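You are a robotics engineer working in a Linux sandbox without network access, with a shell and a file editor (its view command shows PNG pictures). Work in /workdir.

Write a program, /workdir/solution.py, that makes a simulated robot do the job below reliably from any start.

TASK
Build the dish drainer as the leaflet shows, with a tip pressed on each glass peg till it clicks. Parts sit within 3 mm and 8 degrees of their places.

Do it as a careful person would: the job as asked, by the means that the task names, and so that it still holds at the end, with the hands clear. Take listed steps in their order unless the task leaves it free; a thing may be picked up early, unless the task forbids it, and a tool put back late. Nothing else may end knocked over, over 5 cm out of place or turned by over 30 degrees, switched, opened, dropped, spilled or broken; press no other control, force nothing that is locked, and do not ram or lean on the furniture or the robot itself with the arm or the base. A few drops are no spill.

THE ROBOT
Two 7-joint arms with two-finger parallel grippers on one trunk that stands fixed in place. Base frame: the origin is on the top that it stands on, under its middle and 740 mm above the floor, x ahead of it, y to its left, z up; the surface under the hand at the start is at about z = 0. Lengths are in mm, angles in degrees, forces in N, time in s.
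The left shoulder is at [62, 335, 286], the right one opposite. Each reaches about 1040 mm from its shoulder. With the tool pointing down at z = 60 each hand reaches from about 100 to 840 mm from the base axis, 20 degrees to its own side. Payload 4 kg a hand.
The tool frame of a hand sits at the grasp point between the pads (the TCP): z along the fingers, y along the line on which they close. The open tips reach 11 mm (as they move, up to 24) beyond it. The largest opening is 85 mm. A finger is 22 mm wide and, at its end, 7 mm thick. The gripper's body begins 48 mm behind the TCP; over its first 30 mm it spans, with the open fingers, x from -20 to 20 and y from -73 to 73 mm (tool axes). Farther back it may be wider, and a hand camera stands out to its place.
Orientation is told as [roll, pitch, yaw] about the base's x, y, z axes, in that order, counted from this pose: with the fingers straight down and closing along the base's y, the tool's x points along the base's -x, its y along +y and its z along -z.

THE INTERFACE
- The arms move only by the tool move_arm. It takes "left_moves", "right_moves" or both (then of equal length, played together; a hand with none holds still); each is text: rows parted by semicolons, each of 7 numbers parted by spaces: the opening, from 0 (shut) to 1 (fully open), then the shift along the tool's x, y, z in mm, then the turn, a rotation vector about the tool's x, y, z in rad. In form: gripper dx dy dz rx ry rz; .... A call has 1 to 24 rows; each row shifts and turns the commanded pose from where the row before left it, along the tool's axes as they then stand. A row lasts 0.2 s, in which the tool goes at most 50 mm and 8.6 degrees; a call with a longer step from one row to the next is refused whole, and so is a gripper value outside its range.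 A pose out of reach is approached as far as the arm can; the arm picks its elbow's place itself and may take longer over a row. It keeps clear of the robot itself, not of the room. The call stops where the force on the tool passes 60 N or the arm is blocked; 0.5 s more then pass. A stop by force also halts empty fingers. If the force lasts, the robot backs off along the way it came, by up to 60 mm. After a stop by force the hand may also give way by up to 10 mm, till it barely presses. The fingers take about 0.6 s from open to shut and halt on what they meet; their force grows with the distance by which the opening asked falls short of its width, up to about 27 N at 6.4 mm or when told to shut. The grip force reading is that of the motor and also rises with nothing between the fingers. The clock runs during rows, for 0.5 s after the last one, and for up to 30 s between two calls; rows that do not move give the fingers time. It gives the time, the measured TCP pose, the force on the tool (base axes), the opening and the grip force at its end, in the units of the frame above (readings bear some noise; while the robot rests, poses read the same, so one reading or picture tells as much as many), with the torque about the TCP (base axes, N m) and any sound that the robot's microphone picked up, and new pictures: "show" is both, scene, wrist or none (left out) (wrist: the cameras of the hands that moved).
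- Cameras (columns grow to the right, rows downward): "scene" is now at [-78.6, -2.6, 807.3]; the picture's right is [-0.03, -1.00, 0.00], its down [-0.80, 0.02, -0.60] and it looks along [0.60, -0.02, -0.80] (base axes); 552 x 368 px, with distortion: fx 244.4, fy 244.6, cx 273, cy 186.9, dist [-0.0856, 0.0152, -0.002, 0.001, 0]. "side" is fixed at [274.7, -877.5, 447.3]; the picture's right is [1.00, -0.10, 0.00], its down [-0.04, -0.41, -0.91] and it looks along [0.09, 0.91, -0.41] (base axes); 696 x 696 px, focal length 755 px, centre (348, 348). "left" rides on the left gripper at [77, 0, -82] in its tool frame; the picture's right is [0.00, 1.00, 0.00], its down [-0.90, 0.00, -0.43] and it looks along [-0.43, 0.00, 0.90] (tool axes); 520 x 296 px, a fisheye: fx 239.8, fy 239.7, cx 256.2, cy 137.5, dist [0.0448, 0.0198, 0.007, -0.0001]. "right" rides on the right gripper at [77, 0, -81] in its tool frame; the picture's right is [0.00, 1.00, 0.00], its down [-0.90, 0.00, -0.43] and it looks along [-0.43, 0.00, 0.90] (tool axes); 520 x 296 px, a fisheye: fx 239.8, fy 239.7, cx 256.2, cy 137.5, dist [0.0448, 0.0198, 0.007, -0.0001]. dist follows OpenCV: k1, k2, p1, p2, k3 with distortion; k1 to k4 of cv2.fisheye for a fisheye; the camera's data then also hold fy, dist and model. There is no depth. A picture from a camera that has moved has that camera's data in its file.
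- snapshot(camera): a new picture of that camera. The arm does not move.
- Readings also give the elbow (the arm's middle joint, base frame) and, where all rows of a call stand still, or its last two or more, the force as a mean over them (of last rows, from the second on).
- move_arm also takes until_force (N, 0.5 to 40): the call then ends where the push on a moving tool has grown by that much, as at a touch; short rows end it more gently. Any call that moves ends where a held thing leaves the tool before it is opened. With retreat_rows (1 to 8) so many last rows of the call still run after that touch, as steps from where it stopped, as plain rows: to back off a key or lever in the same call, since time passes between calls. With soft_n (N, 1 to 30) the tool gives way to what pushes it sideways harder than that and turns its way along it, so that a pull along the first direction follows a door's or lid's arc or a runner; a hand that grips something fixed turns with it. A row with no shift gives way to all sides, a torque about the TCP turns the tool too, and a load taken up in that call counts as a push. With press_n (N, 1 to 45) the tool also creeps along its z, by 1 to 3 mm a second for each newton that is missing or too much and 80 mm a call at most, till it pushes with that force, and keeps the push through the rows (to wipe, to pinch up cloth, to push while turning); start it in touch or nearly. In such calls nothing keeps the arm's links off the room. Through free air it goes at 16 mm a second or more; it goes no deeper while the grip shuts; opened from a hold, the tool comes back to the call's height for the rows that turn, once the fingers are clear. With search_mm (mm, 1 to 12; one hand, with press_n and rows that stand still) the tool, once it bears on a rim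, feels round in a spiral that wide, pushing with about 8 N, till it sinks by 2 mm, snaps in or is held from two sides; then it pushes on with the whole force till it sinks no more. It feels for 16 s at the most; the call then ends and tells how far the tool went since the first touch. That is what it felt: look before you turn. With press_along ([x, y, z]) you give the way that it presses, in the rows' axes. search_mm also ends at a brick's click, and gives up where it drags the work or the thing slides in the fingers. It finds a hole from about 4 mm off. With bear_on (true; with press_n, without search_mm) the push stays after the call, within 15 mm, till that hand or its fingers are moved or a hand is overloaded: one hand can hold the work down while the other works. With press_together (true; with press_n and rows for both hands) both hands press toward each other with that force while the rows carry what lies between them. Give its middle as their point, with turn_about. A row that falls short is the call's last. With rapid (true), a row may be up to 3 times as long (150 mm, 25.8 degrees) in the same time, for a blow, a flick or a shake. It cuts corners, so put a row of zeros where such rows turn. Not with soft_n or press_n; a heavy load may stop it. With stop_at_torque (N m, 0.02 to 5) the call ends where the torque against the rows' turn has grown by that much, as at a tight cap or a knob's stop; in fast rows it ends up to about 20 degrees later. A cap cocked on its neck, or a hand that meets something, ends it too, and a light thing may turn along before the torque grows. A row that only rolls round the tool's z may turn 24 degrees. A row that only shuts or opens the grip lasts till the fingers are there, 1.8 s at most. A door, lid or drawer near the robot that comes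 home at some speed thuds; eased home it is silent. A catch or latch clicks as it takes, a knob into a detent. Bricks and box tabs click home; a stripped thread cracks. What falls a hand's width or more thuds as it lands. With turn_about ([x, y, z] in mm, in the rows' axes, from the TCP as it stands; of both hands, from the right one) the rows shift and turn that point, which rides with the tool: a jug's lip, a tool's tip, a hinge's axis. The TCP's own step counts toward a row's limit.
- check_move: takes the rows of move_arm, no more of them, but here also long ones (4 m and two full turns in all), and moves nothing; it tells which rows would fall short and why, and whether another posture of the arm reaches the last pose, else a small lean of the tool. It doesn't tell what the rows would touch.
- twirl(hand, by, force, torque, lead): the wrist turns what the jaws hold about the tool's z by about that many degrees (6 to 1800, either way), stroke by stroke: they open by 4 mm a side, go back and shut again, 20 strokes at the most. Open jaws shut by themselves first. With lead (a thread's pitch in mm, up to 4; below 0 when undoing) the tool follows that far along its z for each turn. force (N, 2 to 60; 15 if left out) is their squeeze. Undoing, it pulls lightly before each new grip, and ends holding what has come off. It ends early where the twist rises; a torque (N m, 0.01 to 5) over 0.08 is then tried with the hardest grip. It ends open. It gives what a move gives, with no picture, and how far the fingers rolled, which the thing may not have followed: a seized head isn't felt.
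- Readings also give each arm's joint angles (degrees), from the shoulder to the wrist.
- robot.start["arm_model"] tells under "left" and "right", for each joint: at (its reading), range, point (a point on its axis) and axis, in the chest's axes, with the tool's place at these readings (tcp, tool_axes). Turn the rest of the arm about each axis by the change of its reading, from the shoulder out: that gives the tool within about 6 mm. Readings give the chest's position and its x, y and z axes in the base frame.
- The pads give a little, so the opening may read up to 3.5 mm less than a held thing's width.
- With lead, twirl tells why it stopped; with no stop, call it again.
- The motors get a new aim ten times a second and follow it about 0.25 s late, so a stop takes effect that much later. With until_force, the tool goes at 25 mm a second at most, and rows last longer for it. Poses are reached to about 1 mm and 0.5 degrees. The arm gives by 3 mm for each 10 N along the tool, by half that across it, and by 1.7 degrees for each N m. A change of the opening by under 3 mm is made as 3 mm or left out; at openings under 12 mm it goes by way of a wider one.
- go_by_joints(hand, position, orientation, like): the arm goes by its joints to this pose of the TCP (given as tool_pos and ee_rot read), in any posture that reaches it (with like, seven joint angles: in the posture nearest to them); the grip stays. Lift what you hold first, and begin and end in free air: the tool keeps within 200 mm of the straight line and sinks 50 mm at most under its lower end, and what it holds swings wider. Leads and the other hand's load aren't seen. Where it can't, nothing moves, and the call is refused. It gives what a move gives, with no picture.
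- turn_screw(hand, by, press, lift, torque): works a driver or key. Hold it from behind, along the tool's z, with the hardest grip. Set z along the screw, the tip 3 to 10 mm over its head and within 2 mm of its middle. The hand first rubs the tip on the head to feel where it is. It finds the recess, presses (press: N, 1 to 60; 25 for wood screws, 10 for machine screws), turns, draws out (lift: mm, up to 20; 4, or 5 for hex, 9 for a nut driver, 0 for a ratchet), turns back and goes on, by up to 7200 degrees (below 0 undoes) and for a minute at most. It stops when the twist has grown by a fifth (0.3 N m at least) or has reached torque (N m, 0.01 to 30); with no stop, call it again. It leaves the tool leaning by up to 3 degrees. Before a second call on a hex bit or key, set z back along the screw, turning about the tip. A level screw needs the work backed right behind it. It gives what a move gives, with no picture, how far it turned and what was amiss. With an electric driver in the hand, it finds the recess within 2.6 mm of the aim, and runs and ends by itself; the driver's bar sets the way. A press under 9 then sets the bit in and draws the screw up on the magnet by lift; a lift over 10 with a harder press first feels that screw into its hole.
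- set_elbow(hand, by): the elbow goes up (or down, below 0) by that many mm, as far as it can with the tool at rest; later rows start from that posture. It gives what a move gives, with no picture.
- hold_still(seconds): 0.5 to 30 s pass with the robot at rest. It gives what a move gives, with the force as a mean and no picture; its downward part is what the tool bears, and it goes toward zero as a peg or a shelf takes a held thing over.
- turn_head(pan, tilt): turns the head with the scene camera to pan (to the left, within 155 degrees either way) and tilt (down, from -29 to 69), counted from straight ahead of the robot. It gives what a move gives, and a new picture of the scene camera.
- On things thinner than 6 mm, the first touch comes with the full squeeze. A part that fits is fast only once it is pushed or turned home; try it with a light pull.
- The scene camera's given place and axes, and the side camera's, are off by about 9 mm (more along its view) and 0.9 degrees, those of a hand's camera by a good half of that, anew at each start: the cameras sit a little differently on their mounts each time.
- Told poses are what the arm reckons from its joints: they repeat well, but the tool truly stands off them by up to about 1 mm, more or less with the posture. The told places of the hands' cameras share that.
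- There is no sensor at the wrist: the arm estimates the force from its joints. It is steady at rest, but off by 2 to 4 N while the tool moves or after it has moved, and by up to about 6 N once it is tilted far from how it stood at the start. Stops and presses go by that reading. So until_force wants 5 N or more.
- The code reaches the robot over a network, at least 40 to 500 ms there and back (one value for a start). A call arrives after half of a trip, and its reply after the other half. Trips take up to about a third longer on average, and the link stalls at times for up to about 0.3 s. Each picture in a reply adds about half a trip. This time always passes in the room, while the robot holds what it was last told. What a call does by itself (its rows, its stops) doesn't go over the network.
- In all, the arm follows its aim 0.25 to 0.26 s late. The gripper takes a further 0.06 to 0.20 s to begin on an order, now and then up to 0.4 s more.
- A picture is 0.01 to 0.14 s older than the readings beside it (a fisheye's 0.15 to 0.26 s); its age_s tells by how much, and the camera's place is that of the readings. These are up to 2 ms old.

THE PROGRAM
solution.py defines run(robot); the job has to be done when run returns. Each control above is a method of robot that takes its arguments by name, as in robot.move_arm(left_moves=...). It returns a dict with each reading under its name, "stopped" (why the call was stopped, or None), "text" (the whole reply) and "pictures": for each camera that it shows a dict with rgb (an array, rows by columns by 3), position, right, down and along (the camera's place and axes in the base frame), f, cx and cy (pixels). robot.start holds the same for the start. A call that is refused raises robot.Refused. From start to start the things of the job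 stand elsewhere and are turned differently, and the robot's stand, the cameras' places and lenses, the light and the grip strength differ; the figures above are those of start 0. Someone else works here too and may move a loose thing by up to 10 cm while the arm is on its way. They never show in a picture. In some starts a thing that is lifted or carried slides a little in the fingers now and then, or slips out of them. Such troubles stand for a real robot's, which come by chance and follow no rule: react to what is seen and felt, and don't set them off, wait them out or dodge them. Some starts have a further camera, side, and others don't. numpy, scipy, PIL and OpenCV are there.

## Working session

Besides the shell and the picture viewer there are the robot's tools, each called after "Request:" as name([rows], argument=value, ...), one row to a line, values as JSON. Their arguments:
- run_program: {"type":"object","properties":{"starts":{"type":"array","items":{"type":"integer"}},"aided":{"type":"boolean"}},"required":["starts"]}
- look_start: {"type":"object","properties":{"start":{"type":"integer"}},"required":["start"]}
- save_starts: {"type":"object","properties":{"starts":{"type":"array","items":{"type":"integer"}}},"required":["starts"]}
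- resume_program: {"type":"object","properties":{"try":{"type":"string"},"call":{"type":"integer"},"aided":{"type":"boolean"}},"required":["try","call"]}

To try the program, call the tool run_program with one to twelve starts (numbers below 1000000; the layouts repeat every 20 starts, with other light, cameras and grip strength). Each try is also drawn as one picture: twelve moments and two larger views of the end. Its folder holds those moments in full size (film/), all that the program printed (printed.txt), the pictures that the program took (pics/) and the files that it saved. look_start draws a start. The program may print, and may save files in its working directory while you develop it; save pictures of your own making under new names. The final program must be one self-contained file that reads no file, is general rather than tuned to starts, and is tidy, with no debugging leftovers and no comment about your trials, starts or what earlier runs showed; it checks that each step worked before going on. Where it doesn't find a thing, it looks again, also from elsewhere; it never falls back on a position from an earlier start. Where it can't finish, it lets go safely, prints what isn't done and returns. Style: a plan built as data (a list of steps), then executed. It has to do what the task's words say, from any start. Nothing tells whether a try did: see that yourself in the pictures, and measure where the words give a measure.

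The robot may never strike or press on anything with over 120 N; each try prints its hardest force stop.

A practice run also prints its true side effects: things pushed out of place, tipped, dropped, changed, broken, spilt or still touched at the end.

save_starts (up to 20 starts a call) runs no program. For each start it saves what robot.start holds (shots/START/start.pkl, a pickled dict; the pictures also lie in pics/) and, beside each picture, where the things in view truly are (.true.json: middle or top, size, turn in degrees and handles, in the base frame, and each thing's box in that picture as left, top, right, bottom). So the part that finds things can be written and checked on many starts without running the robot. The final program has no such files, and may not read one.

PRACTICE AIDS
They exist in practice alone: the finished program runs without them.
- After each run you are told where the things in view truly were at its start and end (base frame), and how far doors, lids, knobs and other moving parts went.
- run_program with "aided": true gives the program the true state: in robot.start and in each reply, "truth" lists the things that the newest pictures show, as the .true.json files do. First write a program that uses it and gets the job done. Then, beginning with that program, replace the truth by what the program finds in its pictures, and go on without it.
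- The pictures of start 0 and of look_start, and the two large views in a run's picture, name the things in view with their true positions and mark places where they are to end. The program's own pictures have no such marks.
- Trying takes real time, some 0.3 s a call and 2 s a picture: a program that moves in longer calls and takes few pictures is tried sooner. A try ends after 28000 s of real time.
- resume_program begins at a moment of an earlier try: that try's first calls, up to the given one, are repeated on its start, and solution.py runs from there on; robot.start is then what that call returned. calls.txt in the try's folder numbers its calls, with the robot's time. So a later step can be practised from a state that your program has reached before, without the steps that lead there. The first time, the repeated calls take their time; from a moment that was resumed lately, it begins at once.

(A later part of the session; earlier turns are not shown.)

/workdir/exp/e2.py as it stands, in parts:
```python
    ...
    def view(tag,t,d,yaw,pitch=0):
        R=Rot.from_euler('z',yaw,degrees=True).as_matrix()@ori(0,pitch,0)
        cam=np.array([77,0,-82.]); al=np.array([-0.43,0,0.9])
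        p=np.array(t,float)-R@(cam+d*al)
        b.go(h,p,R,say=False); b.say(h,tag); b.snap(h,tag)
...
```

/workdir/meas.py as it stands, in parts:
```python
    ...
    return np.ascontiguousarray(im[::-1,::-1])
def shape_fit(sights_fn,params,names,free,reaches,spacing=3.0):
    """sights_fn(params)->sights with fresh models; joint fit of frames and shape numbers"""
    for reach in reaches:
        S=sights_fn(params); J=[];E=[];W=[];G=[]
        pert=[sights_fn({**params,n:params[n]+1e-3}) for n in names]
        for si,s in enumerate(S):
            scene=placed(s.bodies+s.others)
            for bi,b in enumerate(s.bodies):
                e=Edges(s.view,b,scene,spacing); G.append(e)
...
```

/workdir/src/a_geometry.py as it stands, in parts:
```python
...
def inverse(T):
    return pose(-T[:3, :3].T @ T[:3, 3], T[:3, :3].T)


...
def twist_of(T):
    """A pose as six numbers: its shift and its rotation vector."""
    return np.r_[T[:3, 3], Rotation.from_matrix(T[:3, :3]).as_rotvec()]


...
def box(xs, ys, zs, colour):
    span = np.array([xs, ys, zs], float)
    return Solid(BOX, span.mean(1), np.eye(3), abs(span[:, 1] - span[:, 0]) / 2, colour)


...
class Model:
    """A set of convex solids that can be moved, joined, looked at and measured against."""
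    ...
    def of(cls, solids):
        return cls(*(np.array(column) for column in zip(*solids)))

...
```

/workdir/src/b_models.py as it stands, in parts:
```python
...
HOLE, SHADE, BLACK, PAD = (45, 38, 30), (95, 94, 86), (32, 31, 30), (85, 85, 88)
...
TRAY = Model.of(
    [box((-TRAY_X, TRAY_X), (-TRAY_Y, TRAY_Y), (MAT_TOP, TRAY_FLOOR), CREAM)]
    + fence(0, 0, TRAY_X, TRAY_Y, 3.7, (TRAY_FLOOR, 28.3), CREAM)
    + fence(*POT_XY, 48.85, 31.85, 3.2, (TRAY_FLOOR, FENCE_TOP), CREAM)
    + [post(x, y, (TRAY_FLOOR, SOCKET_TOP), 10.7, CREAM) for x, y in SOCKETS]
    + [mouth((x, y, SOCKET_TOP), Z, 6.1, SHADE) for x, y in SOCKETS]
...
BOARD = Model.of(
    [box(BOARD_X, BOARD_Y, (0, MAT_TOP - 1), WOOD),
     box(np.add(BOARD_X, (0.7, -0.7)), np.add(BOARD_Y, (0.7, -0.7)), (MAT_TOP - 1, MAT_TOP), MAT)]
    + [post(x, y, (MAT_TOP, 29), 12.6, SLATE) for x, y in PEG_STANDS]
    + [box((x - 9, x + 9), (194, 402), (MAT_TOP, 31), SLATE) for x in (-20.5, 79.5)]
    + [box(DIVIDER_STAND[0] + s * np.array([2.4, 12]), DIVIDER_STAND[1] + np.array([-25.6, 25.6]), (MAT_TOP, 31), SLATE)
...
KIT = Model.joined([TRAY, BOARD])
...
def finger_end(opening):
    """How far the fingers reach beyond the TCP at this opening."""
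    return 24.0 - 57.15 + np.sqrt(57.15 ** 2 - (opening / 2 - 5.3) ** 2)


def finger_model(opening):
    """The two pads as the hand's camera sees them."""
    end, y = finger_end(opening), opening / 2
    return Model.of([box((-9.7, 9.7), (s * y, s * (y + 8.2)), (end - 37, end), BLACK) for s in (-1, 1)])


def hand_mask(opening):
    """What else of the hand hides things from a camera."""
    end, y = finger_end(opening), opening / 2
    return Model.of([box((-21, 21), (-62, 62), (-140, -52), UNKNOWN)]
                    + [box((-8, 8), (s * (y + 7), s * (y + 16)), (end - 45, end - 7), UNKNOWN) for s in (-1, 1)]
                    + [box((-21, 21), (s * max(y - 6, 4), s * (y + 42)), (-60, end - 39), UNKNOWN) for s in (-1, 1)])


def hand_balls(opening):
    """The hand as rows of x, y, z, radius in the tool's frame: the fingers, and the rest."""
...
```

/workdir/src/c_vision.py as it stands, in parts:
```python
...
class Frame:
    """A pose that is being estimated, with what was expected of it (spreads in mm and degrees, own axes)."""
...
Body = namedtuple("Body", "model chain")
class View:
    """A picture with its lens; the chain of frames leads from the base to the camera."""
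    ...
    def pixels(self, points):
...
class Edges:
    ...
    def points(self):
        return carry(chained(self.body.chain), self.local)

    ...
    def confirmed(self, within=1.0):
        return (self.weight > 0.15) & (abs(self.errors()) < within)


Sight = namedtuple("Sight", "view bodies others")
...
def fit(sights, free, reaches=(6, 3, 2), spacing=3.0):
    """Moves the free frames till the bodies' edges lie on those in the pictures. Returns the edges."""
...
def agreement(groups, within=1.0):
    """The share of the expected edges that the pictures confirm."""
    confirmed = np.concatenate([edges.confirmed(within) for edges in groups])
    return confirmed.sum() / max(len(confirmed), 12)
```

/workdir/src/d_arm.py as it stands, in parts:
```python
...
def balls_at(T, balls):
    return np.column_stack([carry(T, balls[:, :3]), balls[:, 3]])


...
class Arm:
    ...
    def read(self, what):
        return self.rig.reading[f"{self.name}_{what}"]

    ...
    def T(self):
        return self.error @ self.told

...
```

View /workdir/v/m.png

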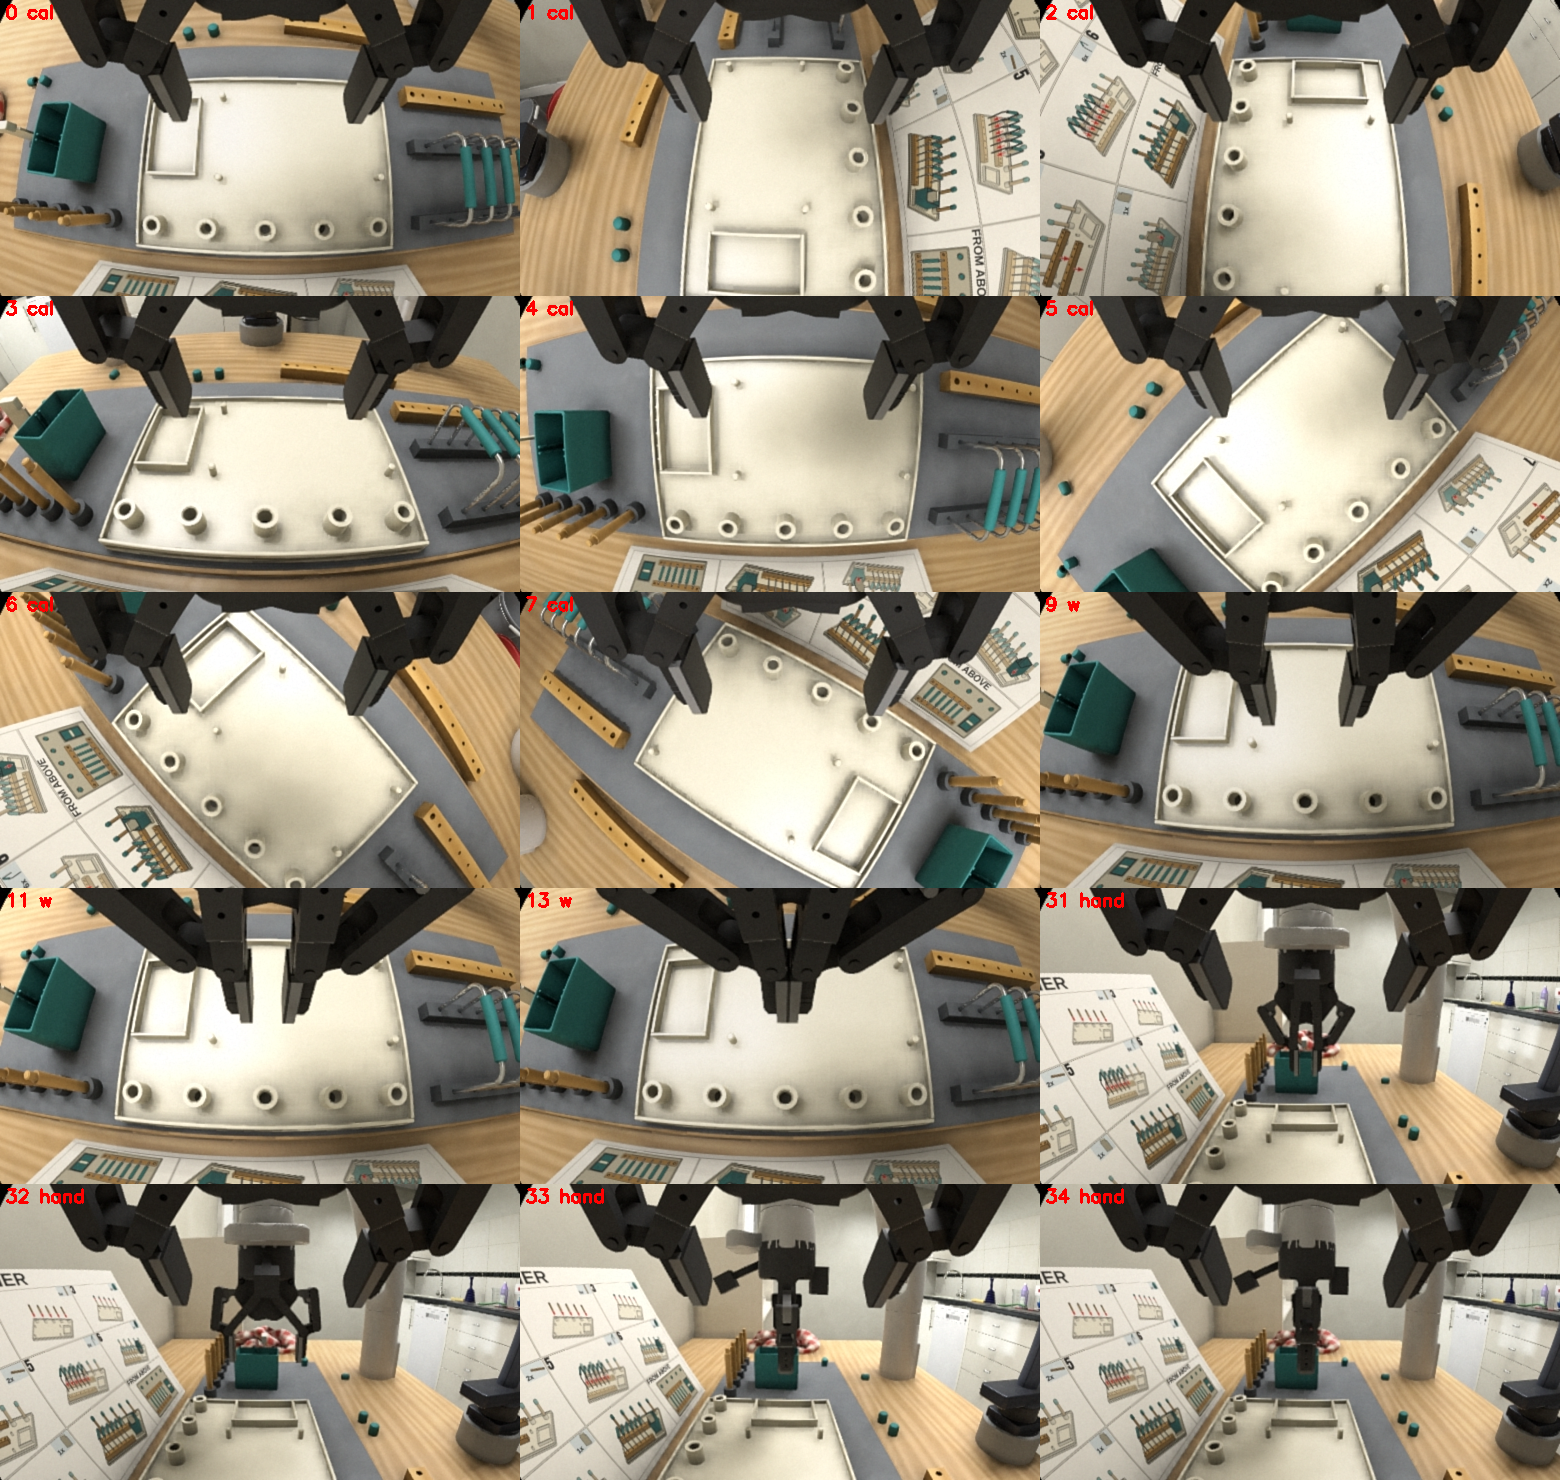

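View /workdir/runs/006_start0/film.png

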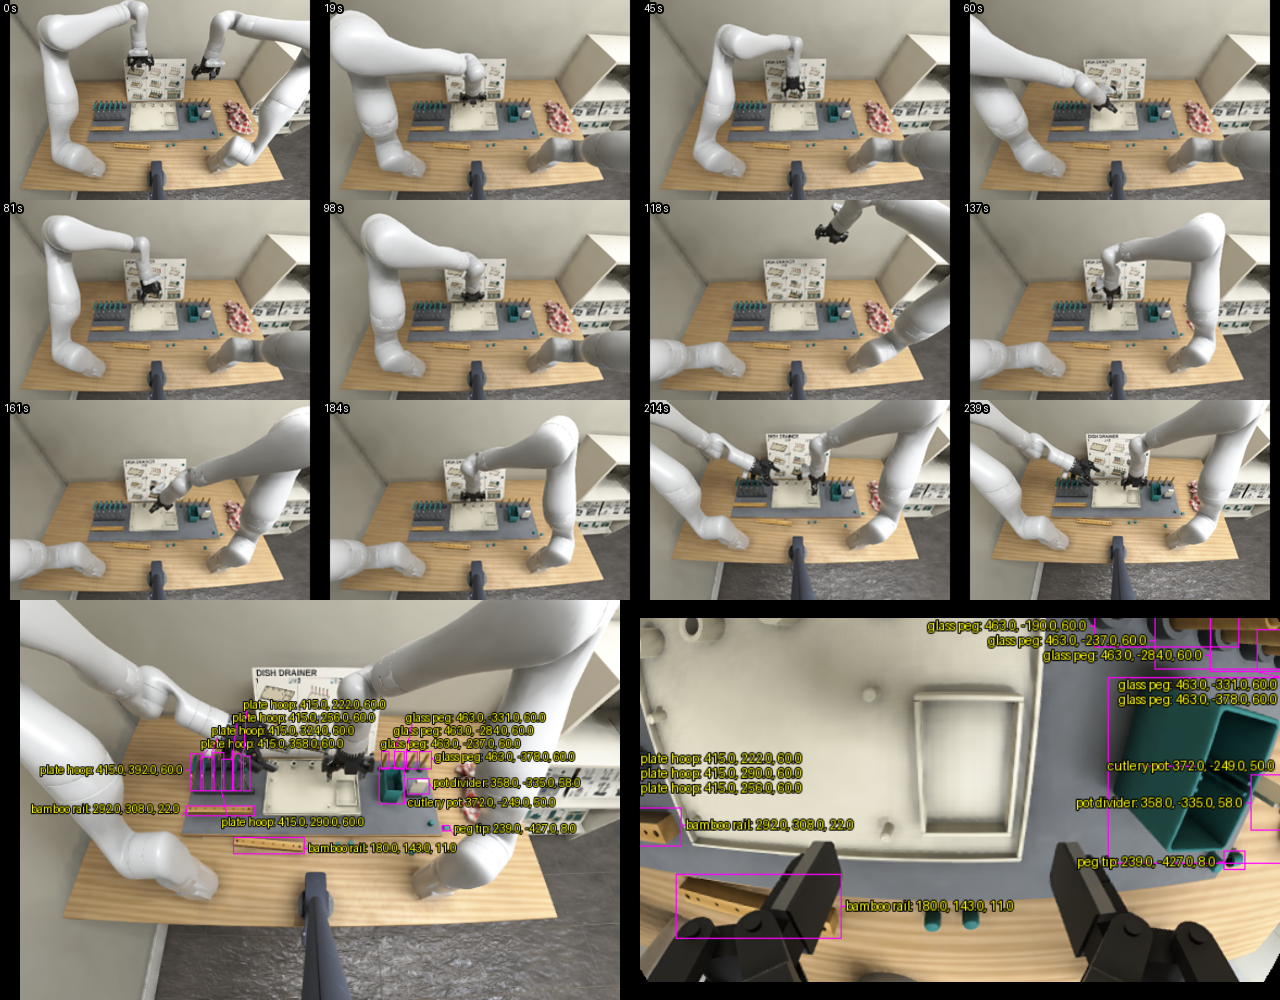

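```bash
cd /workdir; cat > dev.py <<'EOF'
import pickle,sys,glob,time,json
for f in sorted(glob.glob('/workdir/src/[a-y]_*.py')): exec(compile(open(f).read(),f,'exec'))
np.set_printoptions(suppress=True,linewidth=200,precision=2)
def six(T): v=twist_of(T); return np.r_[v[:3],np.degrees(v[3:])].round(2)
def draw(groups,s=2,flip=True):
    v=groups[0].view; im=cv2.resize(v.rgb[:,:,::-1],None,fx=s,fy=s,interpolation=cv2.INTER_CUBIC)
    for e in groups:
        if e.view is not v: continue
        for p,ok in zip(v.pixels(e.points()),e.confirmed()):
            x,y=((p+.5)*s-.5).round().astype(int); im[max(y,0):y+2,max(x,0):x+2]=(0,255,0) if ok else (0,0,255)
    return np.ascontiguousarray(im[::-1,::-1]) if flip and v.fisheye else im
def montage(ims,cols,name='v/m.png'):
    H=max(i.shape[0] for i in ims);W=max(i.shape[1] for i in ims)
    ims=[np.pad(i,((0,H-i.shape[0]),(0,W-i.shape[1]),(0,0))) for i in ims]
    while len(ims)%cols: ims.append(ims[0]*0)
    cv2.imwrite(name,np.vstack([np.hstack(ims[i:i+cols]) for i in range(0,len(ims),cols)]))
def byview(groups):
    d={}
    for e in groups: d.setdefault(id(e.view),[]).append(e)
    return list(d.values())
EOF
cat > t1.py <<'EOF'
exec(open('dev.py').read())
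for run in('006_start0','006_start10'):
  S=pickle.load(open(f'runs/{run}/shots.pkl','rb')); kit0=pickle.load(open(f'runs/{run}/kit.pkl','rb'))
  res={}
  for hand in('left','right'):
    shots=[s for s in S if s['cam']==hand and s['tag'] in('cal','w')]
    for sel in(range(len(shots)),[0,1,2,4],[0,3,5,6],[0,1,2]):
        kit=Frame(kit0,(5,5,1.5),(.2,.2,1)); mount=Frame(shots[0]['mount'],(4,4,8),.6)
        sights=[]
        for i in sel:
            s=shots[i]; v=View(s['pic'],[Frame(s['told'],.7,.12),mount])
            sights.append(Sight(v,[Body(TRAY,[kit]),Body(finger_model(s['opening']),v.chain[:1])],[Body(BOARD,[kit]),Body(hand_mask(s['opening']),v.chain[:1])]))
        t=time.time()
        G=fit(sights,[kit,mount],(12,12,8,6))
        G=fit(sights,[kit,mount]+[s.view.chain[0] for s in sights],(4,3,2,2))
        print(run,hand,list(sel)[:5],'kit',six(inverse(kit0)@kit.T),'mount',six(inverse(mount.expected)@mount.T),round(agreement(G[::2]),2),round(agreement(G[1::2]),2),round(time.time()-t,1))
        if len(sel)>6:
            for s in sights: print('    ',six(s.view.chain[0].T@inverse(s.view.chain[0].expected))[3:],(s.view.chain[0].T-s.view.chain[0].expected)[:3,3]) if run=='006_start0' else 0
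            res[hand]=mount.T
            if hand=='left': montage([draw(g) for g in byview(G)[8:14]],2,f'v/{run}.png')
  ims=[]
  for s in S:
    if s['tag']=='hand':
        v=View(s['pic'],[Frame(s['told']@res['left'])]); T,w,q=s['poses']['right']
        im=cv2.resize(v.rgb[:,:,::-1],None,fx=4,fy=4,interpolation=cv2.INTER_CUBIC); im=(255*(im/255.)**.6).astype(np.uint8)
        for b in balls_at(T,np.vstack(hand_balls(w))):
            p=(v.pixels(b[:3])+.5)*4-.5; r=b[3]/np.linalg.norm(b[:3]-v.T[:3,3])*v.focal[0]*4
            cv2.circle(im,tuple(p.round().astype(int)),int(max(r,1)),(0,255,0),1)
        ims.append(np.ascontiguousarray(im[::-1,::-1][:850,750:1450]))
  montage(ims,4,f'v/h{run}.png')
EOF
python3 t1.py
```

```text
006_start0 left [0, 1, 2, 3, 4] kit [ 0.6  -0.32  0.53 -0.05  0.03 -0.01] mount [  2.19   1.33 -10.46  -0.27   0.26  -0.58] 0.89 0.9 8.6
     [ 0.02  0.04 -0.01] [-0.28 -0.11 -0.2 ]
     [-0.03 -0.01  0.03] [0.39 1.02 0.25]
     [-0.   -0.06  0.11] [ 0.79 -1.13  0.03]
     [ 0.04 -0.04 -0.02] [-0.61 -0.    0.34]
     [-0.   -0.    0.02] [-0.06 -0.02 -0.15]
     [ 0.01 -0.   -0.  ] [-0.06  0.38 -0.28]
     [ 0.01 -0.05  0.02] [ 0.03 -0.74 -0.03]
     [-0.04  0.    0.02] [ 1.16  0.75 -0.21]
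     [ 0.01  0.04 -0.01] [-0.16 -0.03  0.04]
     [ 0.    0.04 -0.02] [-0.15 -0.03  0.06]
     [ 0.01  0.03 -0.03] [-0.15 -0.04  0.04]
     [-0.   -0.   -0.03] [-0.23 -0.02  0.03]
     [-0.    0.   -0.03] [-0.2  -0.    0.01]
     [-0.01 -0.03 -0.02] [-0.28  0.04 -0.03]
     [ 0.02  0.02 -0.02] [-0.19 -0.07 -0.01]
006_start0 left [0, 1, 2, 4] kit [ 0.33 -0.28  0.46 -0.05  0.03 -0.04] mount [  2.12   1.33 -10.39  -0.28   0.28  -0.58] 0.9 0.97 4.2
006_start0 left [0, 3, 5, 6] kit [ 0.76 -0.25  0.54 -0.08  0.06  0.  ] mount [  2.14   1.33 -10.44  -0.28   0.27  -0.59] 0.89 0.95 1.9
006_start0 left [0, 1, 2] kit [ 0.24 -0.24  0.42 -0.04  0.02 -0.05] mount [  2.13   1.35 -10.39  -0.28   0.28  -0.58] 0.9 0.97 1.4
006_start0 right [0, 1, 2, 3, 4] kit [ 1.23 -0.04  0.93 -0.03  0.04  0.03] mount [ 4.1  -0.67  5.25 -0.33  0.23  0.02] 0.92 0.88 8.7
     [-0.01  0.08 -0.02] [-0.28 -0.03  0.03]
     [0.01 0.02 0.06] [0.5  1.29 0.45]
     [-0.01 -0.03  0.06] [ 0.75 -0.88  0.47]
     [-0.04  0.06  0.01] [-0.24 -0.07  0.73]
     [ 0.02 -0.02 -0.05] [-0.13 -0.1  -0.34]
     [ 0.05  0.   -0.04] [-0.21  0.3  -0.14]
     [ 0.   -0.01 -0.02] [ 0.24 -0.71 -0.05]
     [-0.09 -0.    0.05] [ 1.41  0.76 -0.1 ]
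     [ 0.04 -0.03 -0.01] [-0.33 -0.19 -0.2 ]
     [ 0.01 -0.02 -0.01] [-0.31 -0.06 -0.19]
     [-0.   -0.01 -0.  ] [-0.28 -0.03 -0.19]
     [ 0.01 -0.01 -0.01] [-0.28 -0.06 -0.17]
     [ 0.01 -0.01 -0.01] [-0.28 -0.05 -0.18]
     [ 0.01  0.   -0.01] [-0.24 -0.05 -0.18]
     [ 0.02 -0.04 -0.  ] [-0.35 -0.14 -0.13]
006_start0 right [0, 1, 2, 4] kit [ 0.98 -0.18  0.86 -0.05  0.03  0.  ] mount [ 4.01 -0.72  5.13 -0.37  0.28  0.05] 0.92 0.94 2.3
006_start0 right [0, 3, 5, 6] kit [ 1.26  0.04  0.86 -0.05  0.07  0.05] mount [ 4.06 -0.79  5.18 -0.4   0.25  0.02] 0.92 0.89 2.3
006_start0 right [0, 1, 2] kit [ 0.91 -0.21  0.72 -0.04  0.   -0.02] mount [ 4.03 -0.71  5.12 -0.37  0.28  0.05] 0.94 0.93 1.8
006_start10 left [0, 1, 2, 3, 4] kit [ 1.09  0.41  0.36 -0.02  0.02  0.01] mount [ 2.51  1.01 -9.8  -0.09 -0.5  -0.3 ] 0.9 0.89 7.9
006_start10 left [0, 1, 2, 4] kit [0.96 0.39 0.38 0.01 0.02 0.01] mount [ 2.43  1.02 -9.81 -0.09 -0.47 -0.3 ] 0.89 0.94 3.4
006_start10 left [0, 3, 5, 6] kit [ 1.19  0.32  0.36 -0.06  0.04  0.02] mount [ 2.4   1.   -9.82 -0.1  -0.46 -0.31] 0.89 0.94 2.3
006_start10 left [0, 1, 2] kit [0.82 0.42 0.24 0.02 0.03 0.  ] mount [ 2.43  1.06 -9.82 -0.07 -0.47 -0.31] 0.91 0.93 1.4
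006_start10 right [0, 1, 2, 3, 4] kit [1.28 0.23 0.61 0.04 0.02 0.01] mount [ 4.84 -0.45  3.55  0.3   0.47  0.13] 0.88 0.87 7.0
006_start10 right [0, 1, 2, 4] kit [ 1.1   0.1   0.72  0.02  0.05 -0.03] mount [ 4.82 -0.46  3.45  0.28  0.47  0.13] 0.92 0.9 1.9
006_start10 right [0, 3, 5, 6] kit [ 1.12  0.12  0.72  0.04  0.02 -0.  ] mount [ 4.92 -0.39  3.4   0.31  0.43  0.13] 0.89 0.94 2.1
006_start10 right [0, 1, 2] kit [1.12 0.25 0.69 0.02 0.01 0.01] mount [ 4.71 -0.48  3.45  0.27  0.51  0.11] 0.92 0.93 1.7
```

```bash
cd /workdir; cat > t2.py <<'EOF'
exec(open('dev.py').read())
for run in('006_start0','006_start10'):
  S=pickle.load(open(f'runs/{run}/shots.pkl','rb')); kit0=pickle.load(open(f'runs/{run}/kit.pkl','rb'))
  for hand in('left','right'):
    shots=[s for s in S if s['cam']==hand and s['tag'] in('cal','w')]
    kit=Frame(kit0,(5,5,1.5),(.2,.2,1)); mount=Frame(shots[0]['mount'],(4,4,8),.6)
    sights=[];FF={}
    for s in shots:
        v=View(s['pic'],[Frame(s['told'],.5,.1),mount]); f=FF.setdefault(round(s['opening']),Frame(np.eye(4),3,.01))
        sights.append(Sight(v,[Body(TRAY,[kit]),Body(finger_model(s['opening']),[v.chain[0],f])],[Body(BOARD,[kit]),Body(hand_mask(s['opening']),v.chain[:1])]))
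    G=fit(sights,[kit,mount],(12,8,6),5)
    G=fit(sights,[kit,mount]+list(FF.values())+[s.view.chain[0] for s in sights],(4,3,2,2),4)
    print(run,hand,'kit',six(inverse(kit0)@kit.T),'mount',six(inverse(mount.expected)@mount.T),round(agreement(G[::2]),2),round(agreement(G[1::2]),2))
    print({k:six(f.T)[:3] for k,f in FF.items()})
    print(np.array([(s.view.chain[0].T-s.view.chain[0].expected)[:3,3] for s in sights[:9]]).T)
    if hand=='left' and run=='006_start0': montage([draw(g,5)[:850,800:1800] for g in byview(G)[8:15]],2,'v/f.png')
EOF
python3 t2.py
```

```text
006_start0 left kit [-0.04 -0.39 -0.21 -0.04 -0.01 -0.02] mount [ 2.39  2.2  -9.51 -0.23  0.24 -0.57] 0.89 0.92
{85: array([-1.14,  0.17,  0.58]), 60: array([-1.27,  0.17,  0.71]), 36: array([-0.74,  0.14, -0.31]), 24: array([-0.81,  0.13, -0.14]), 16: array([ 0.38,  0.14, -2.09]), 12: array([ 0.06,  0.13, -1.57]), 0: array([-0.58,  2.55, -0.53])}
[[-0.1  -0.06  0.1  -0.1  -0.13 -0.11 -0.15 -0.01  0.12]
 [-0.02 -0.01 -0.18  0.09  0.03 -0.04 -0.21  0.15  0.04]
 [-0.12  0.13 -0.08 -0.16  0.17 -0.11  0.16 -0.08  0.04]]
006_start0 right kit [ 0.52 -0.17  0.09 -0.02  0.02  0.01] mount [ 4.37  0.22  6.33 -0.31  0.22  0.04] 0.92 0.89
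{85: array([-1.25,  0.24,  0.69]), 60: array([-0.99,  0.27,  0.15]), 36: array([-0.28,  0.28, -1.01]), 24: array([ 0.21,  0.35, -1.73]), 16: array([ 0.62,  0.33, -2.3 ]), 12: array([ 1.03,  0.41, -3.01]), 0: array([-0.44,  0.  , -0.86])}
[[-0.1   0.02 -0.05  0.28 -0.19 -0.19 -0.04  0.07 -0.  ]
 [ 0.05  0.11  0.05 -0.04 -0.01 -0.18 -0.04  0.01 -0.07]
 [ 0.1   0.34  0.33  0.21  0.01  0.09  0.16  0.06 -0.21]]
006_start10 left kit [ 0.51  0.25  0.16 -0.01 -0.    0.01] mount [ 2.83  1.87 -9.41 -0.07 -0.51 -0.3 ] 0.91 0.91
{85: array([-0.91,  0.29,  0.05]), 60: array([-0.95,  0.3 ,  0.06]), 36: array([-1.28,  0.26,  0.57]), 24: array([-0.1 ,  0.3 , -1.39]), 16: array([ 0.19,  0.27, -1.8 ]), 12: array([ 0.93,  0.33, -3.05]), 0: array([-0.44,  0.88, -0.97])}
[[-0.03  0.14 -0.26  0.03 -0.2   0.01 -0.19  0.16  0.05]
 [-0.07 -0.04  0.06  0.05  0.09  0.14  0.14  0.34 -0.26]
 [ 0.08  0.08 -0.   -0.18 -0.17  0.14 -0.01  0.13  0.12]]
006_start10 right kit [ 0.65  0.13  0.16  0.05 -0.   -0.01] mount [5.08 0.41 4.23 0.32 0.45 0.15] 0.89 0.89
{85: array([-1.08,  0.2 ,  0.37]), 60: array([-0.8 ,  0.25, -0.14]), 36: array([-0.9 ,  0.18, -0.19]), 24: array([-0.02,  0.29, -1.53]), 16: array([ 0.99,  0.38, -2.97]), 12: array([-0.12,  0.26, -1.21]), 0: array([-0.57,  0.16, -0.82])}
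[[-0.24 -0.09 -0.13  0.09  0.04 -0.26  0.17  0.07  0.11]
 [ 0.03 -0.14 -0.16 -0.02  0.1   0.09  0.38 -0.09 -0.  ]
 [ 0.14  0.06 -0.34 -0.14  0.14  0.03 -0.02  0.02  0.03]]
```

View /workdir/v/h006_start0.png

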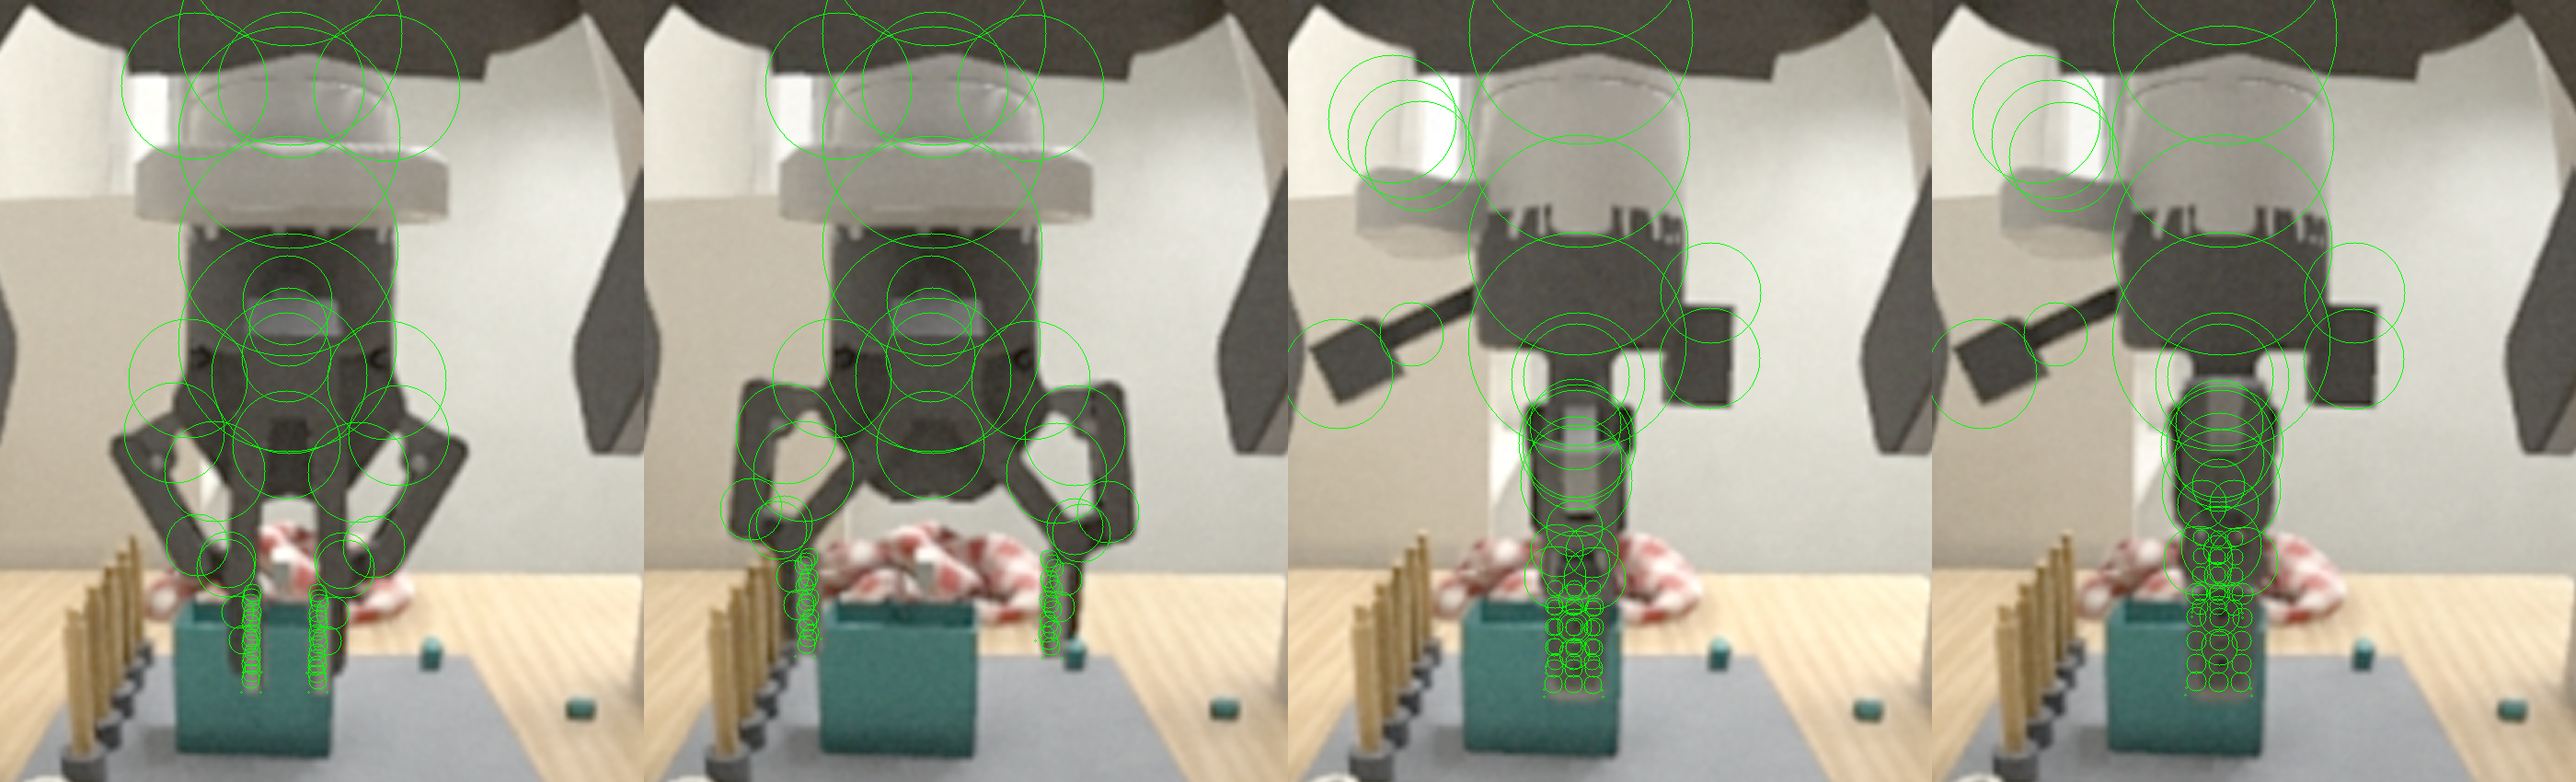

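View /workdir/v/f.png

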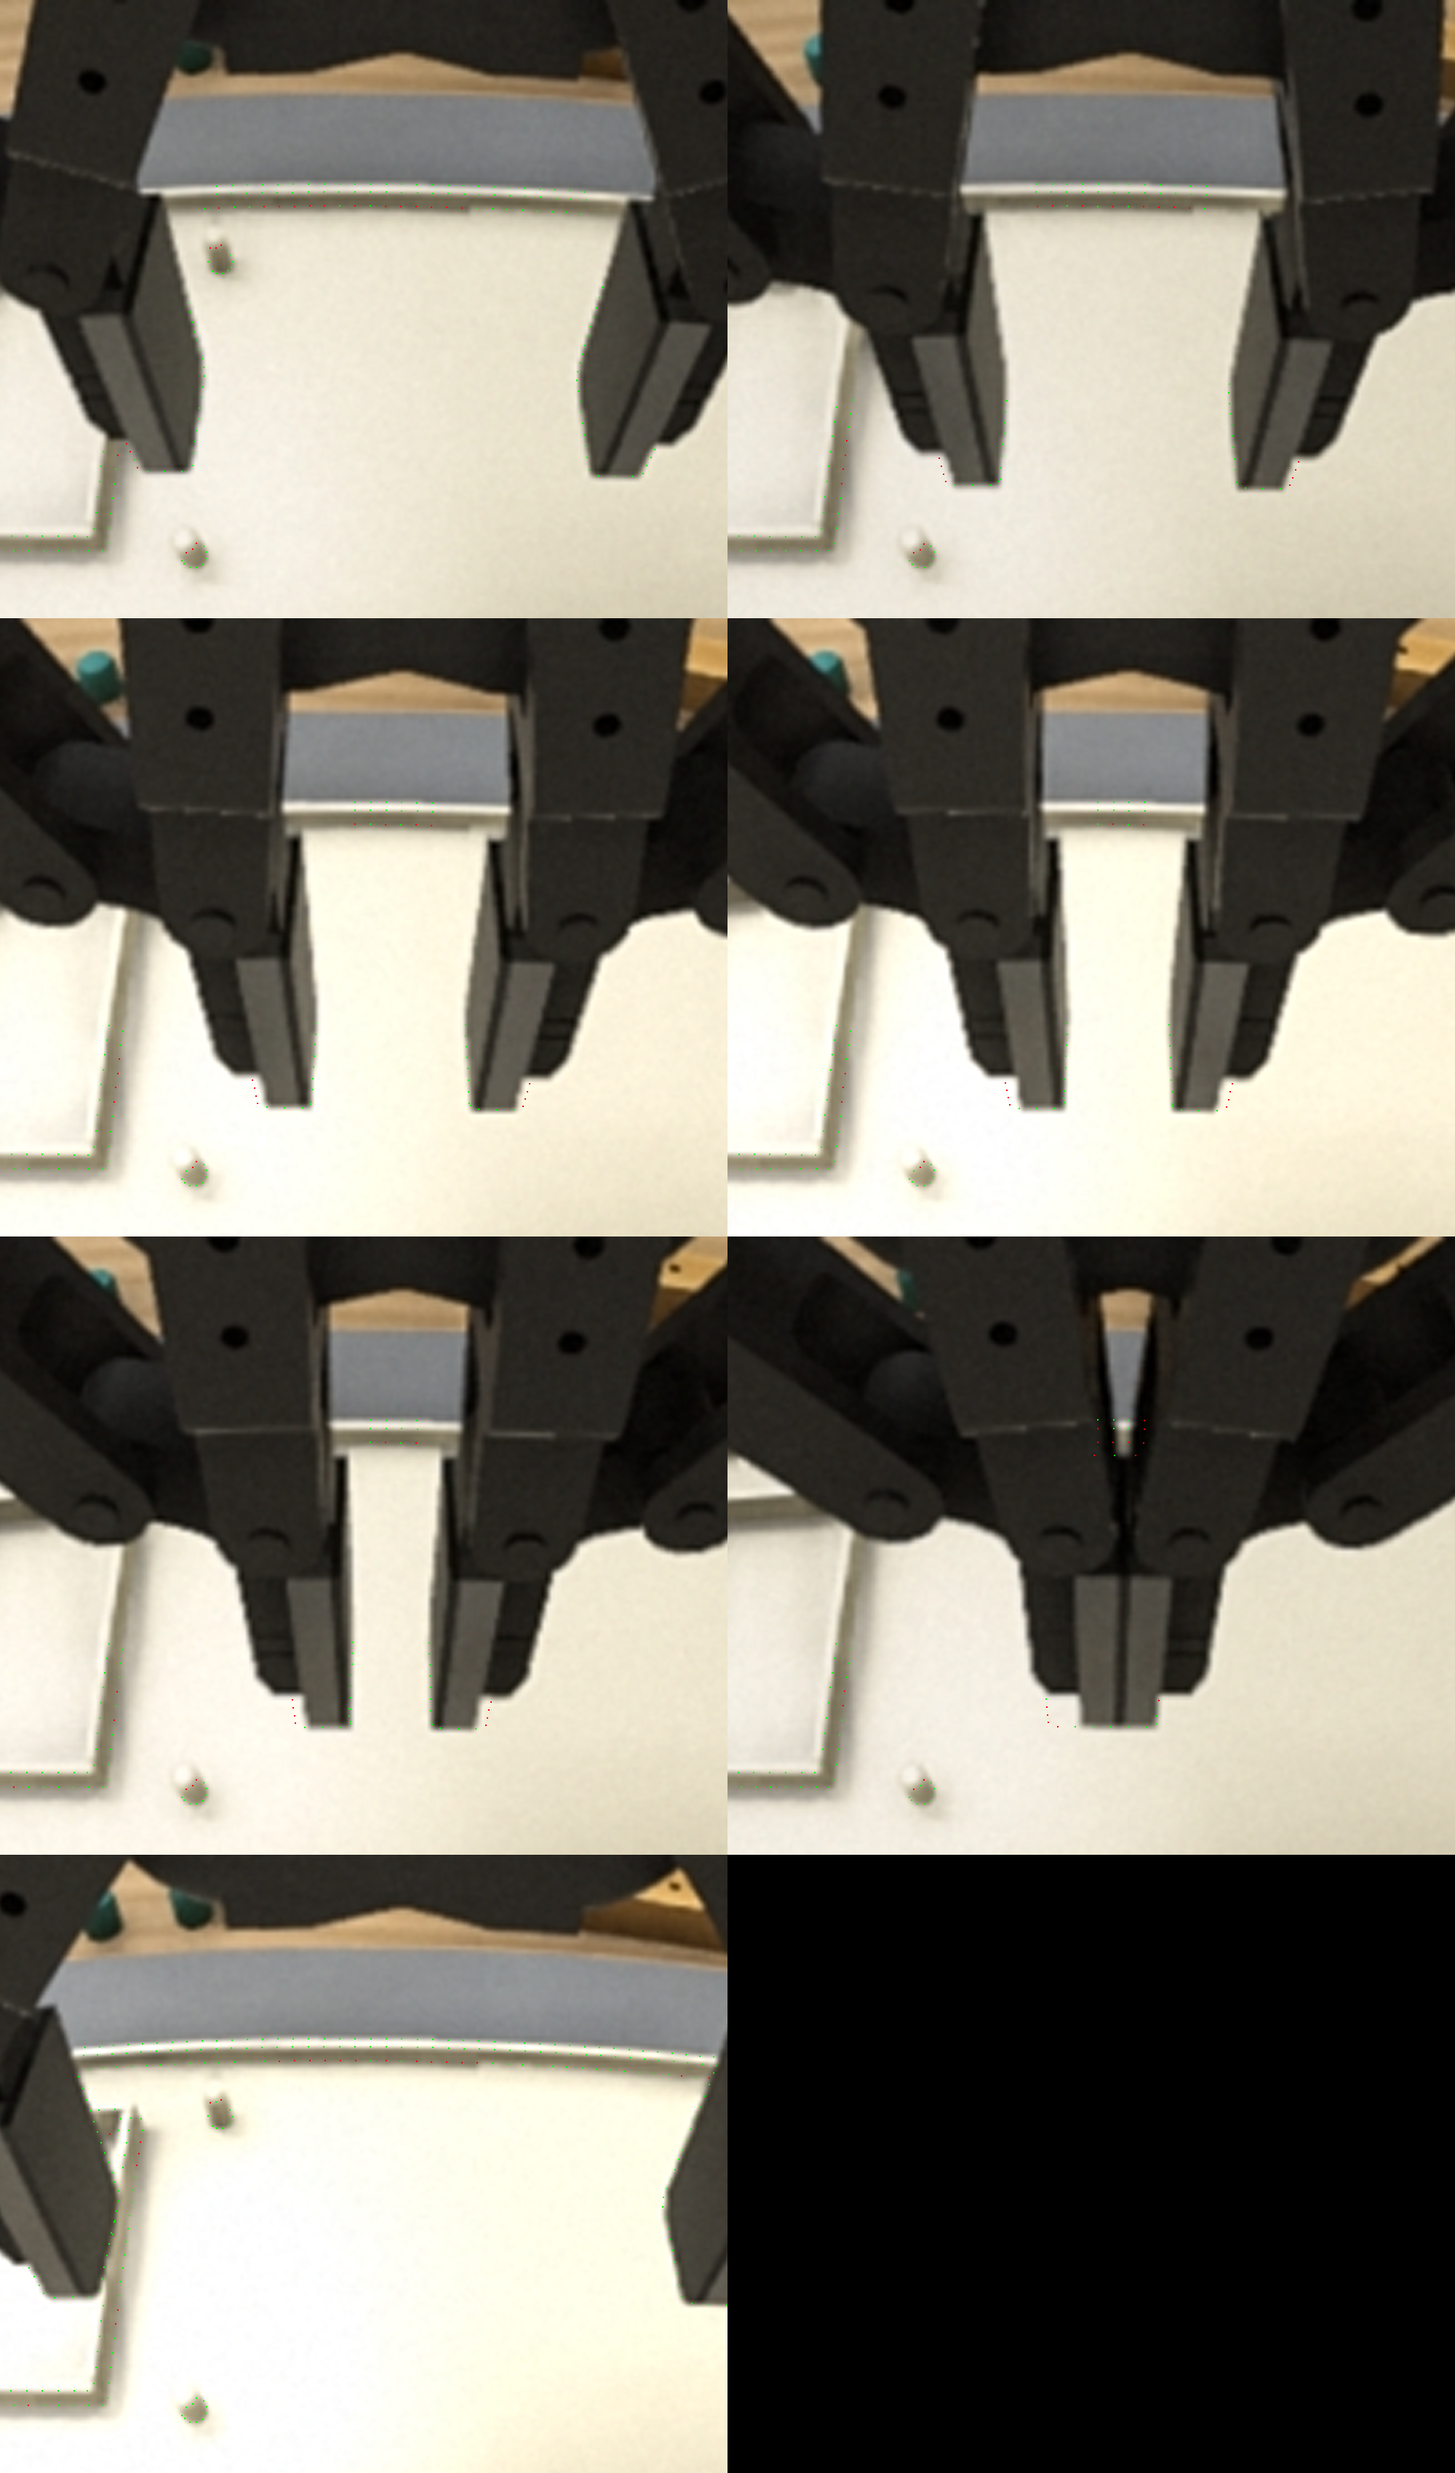

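```bash
cd /workdir; cat > t3.py <<'EOF'
exec(open('dev.py').read())
src=open('meas.py').read(); exec(src[src.index('def shape_fit'):src.index('def six')])
for run in('006_start0','006_start10'):
  S=pickle.load(open(f'runs/{run}/shots.pkl','rb')); kit0=pickle.load(open(f'runs/{run}/kit.pkl','rb'))
  for hand in('left','right'):
    shots=[s for s in S if s['cam']==hand and s['tag'] in('cal','w')]
    kit=Frame(kit0,(5,5,1.5),(.2,.2,1)); mount=Frame(shots[0]['mount'],(4,4,8),.6)
    sights=[]
    for s in shots:
        v=View(s['pic'],[Frame(s['told'],.3,.08),mount]); v.w=s['opening']
        sights.append(Sight(v,[Body(TRAY,[kit])],[Body(finger_model(s['opening']),v.chain[:1]),Body(BOARD,[kit]),Body(hand_mask(s['opening']),v.chain[:1])]))
    G=fit(sights[:9],[kit,mount],(12,8,6),5)
    G=fit(sights[:9],[kit,mount]+[s.view.chain[0] for s in sights[:9]],(4,3,2,2),4)
    print(run,hand,'kit',six(inverse(kit0)@kit.T),'mount',six(inverse(mount.expected)@mount.T),round(agreement(G),2))
    def fm(w,p):
        end,y=finger_end(w)+p['e'],w/2+p['y']
        return Model.of([box((-p['xb'],p['xa']),(s*y+p['yo'],s*(y+p['t'])+p['yo']),(end-37,end),BLACK) for s in(-1,1)])
    for sel in([0,1,2,8],[9,10,11,12]):
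      P=dict(e=0.,y=0.,xa=10.,xb=10.,t=6.8,yo=0.)
      fn=lambda p:[Sight(sights[i].view,[Body(fm(sights[i].view.w,p),sights[i].view.chain[:1])],[Body(KIT,[kit]),Body(hand_mask(sights[i].view.w),sights[i].view.chain[:1])]) for i in sel]
      import io,contextlib
      with contextlib.redirect_stdout(io.StringIO()): shape_fit(fn,P,['y','xa','xb','t','yo'],[Frame(np.eye(4))],(4,3,2,2),2)
      print({k:round(v,2) for k,v in P.items()})
EOF
python3 t3.py
```

```text
006_start0 left kit [-0.01 -0.38 -0.09 -0.03 -0.   -0.05] mount [ 2.47  2.32 -9.62 -0.22  0.23 -0.56] 0.9
{'e': 0.0, 'y': np.float64(-0.12), 'xa': np.float64(8.84), 'xb': np.float64(10.64), 't': np.float64(7.89), 'yo': np.float64(0.23)}
{'e': 0.0, 'y': np.float64(0.14), 'xa': np.float64(8.77), 'xb': np.float64(9.29), 't': np.float64(6.8), 'yo': np.float64(0.17)}
006_start0 right kit [ 0.54 -0.14  0.38 -0.01  0.01 -0.04] mount [ 4.45  0.37  5.92 -0.3   0.2   0.09] 0.92
{'e': 0.0, 'y': np.float64(-0.06), 'xa': np.float64(8.64), 'xb': np.float64(10.81), 't': np.float64(8.24), 'yo': np.float64(0.24)}
{'e': 0.0, 'y': np.float64(0.27), 'xa': np.float64(8.59), 'xb': np.float64(10.99), 't': np.float64(6.97), 'yo': np.float64(0.26)}
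006_start10 left kit [ 0.53  0.22  0.5   0.    0.   -0.04] mount [ 2.83  1.97 -9.77 -0.07 -0.52 -0.25] 0.9
{'e': 0.0, 'y': np.float64(0.11), 'xa': np.float64(8.6), 'xb': np.float64(10.71), 't': np.float64(7.99), 'yo': np.float64(0.23)}
{'e': 0.0, 'y': np.float64(0.18), 'xa': np.float64(8.66), 'xb': np.float64(11.02), 't': np.float64(6.84), 'yo': np.float64(0.2)}
006_start10 right kit [ 0.68  0.11  0.59  0.04 -0.   -0.14] mount [5.24 0.6  3.82 0.33 0.41 0.25] 0.89
{'e': 0.0, 'y': np.float64(0.08), 'xa': np.float64(8.56), 'xb': np.float64(10.95), 't': np.float64(8.05), 'yo': np.float64(0.2)}
{'e': 0.0, 'y': np.float64(0.22), 'xa': np.float64(8.52), 'xb': np.float64(11.8), 't': np.float64(6.86), 'yo': np.float64(0.2)}
```

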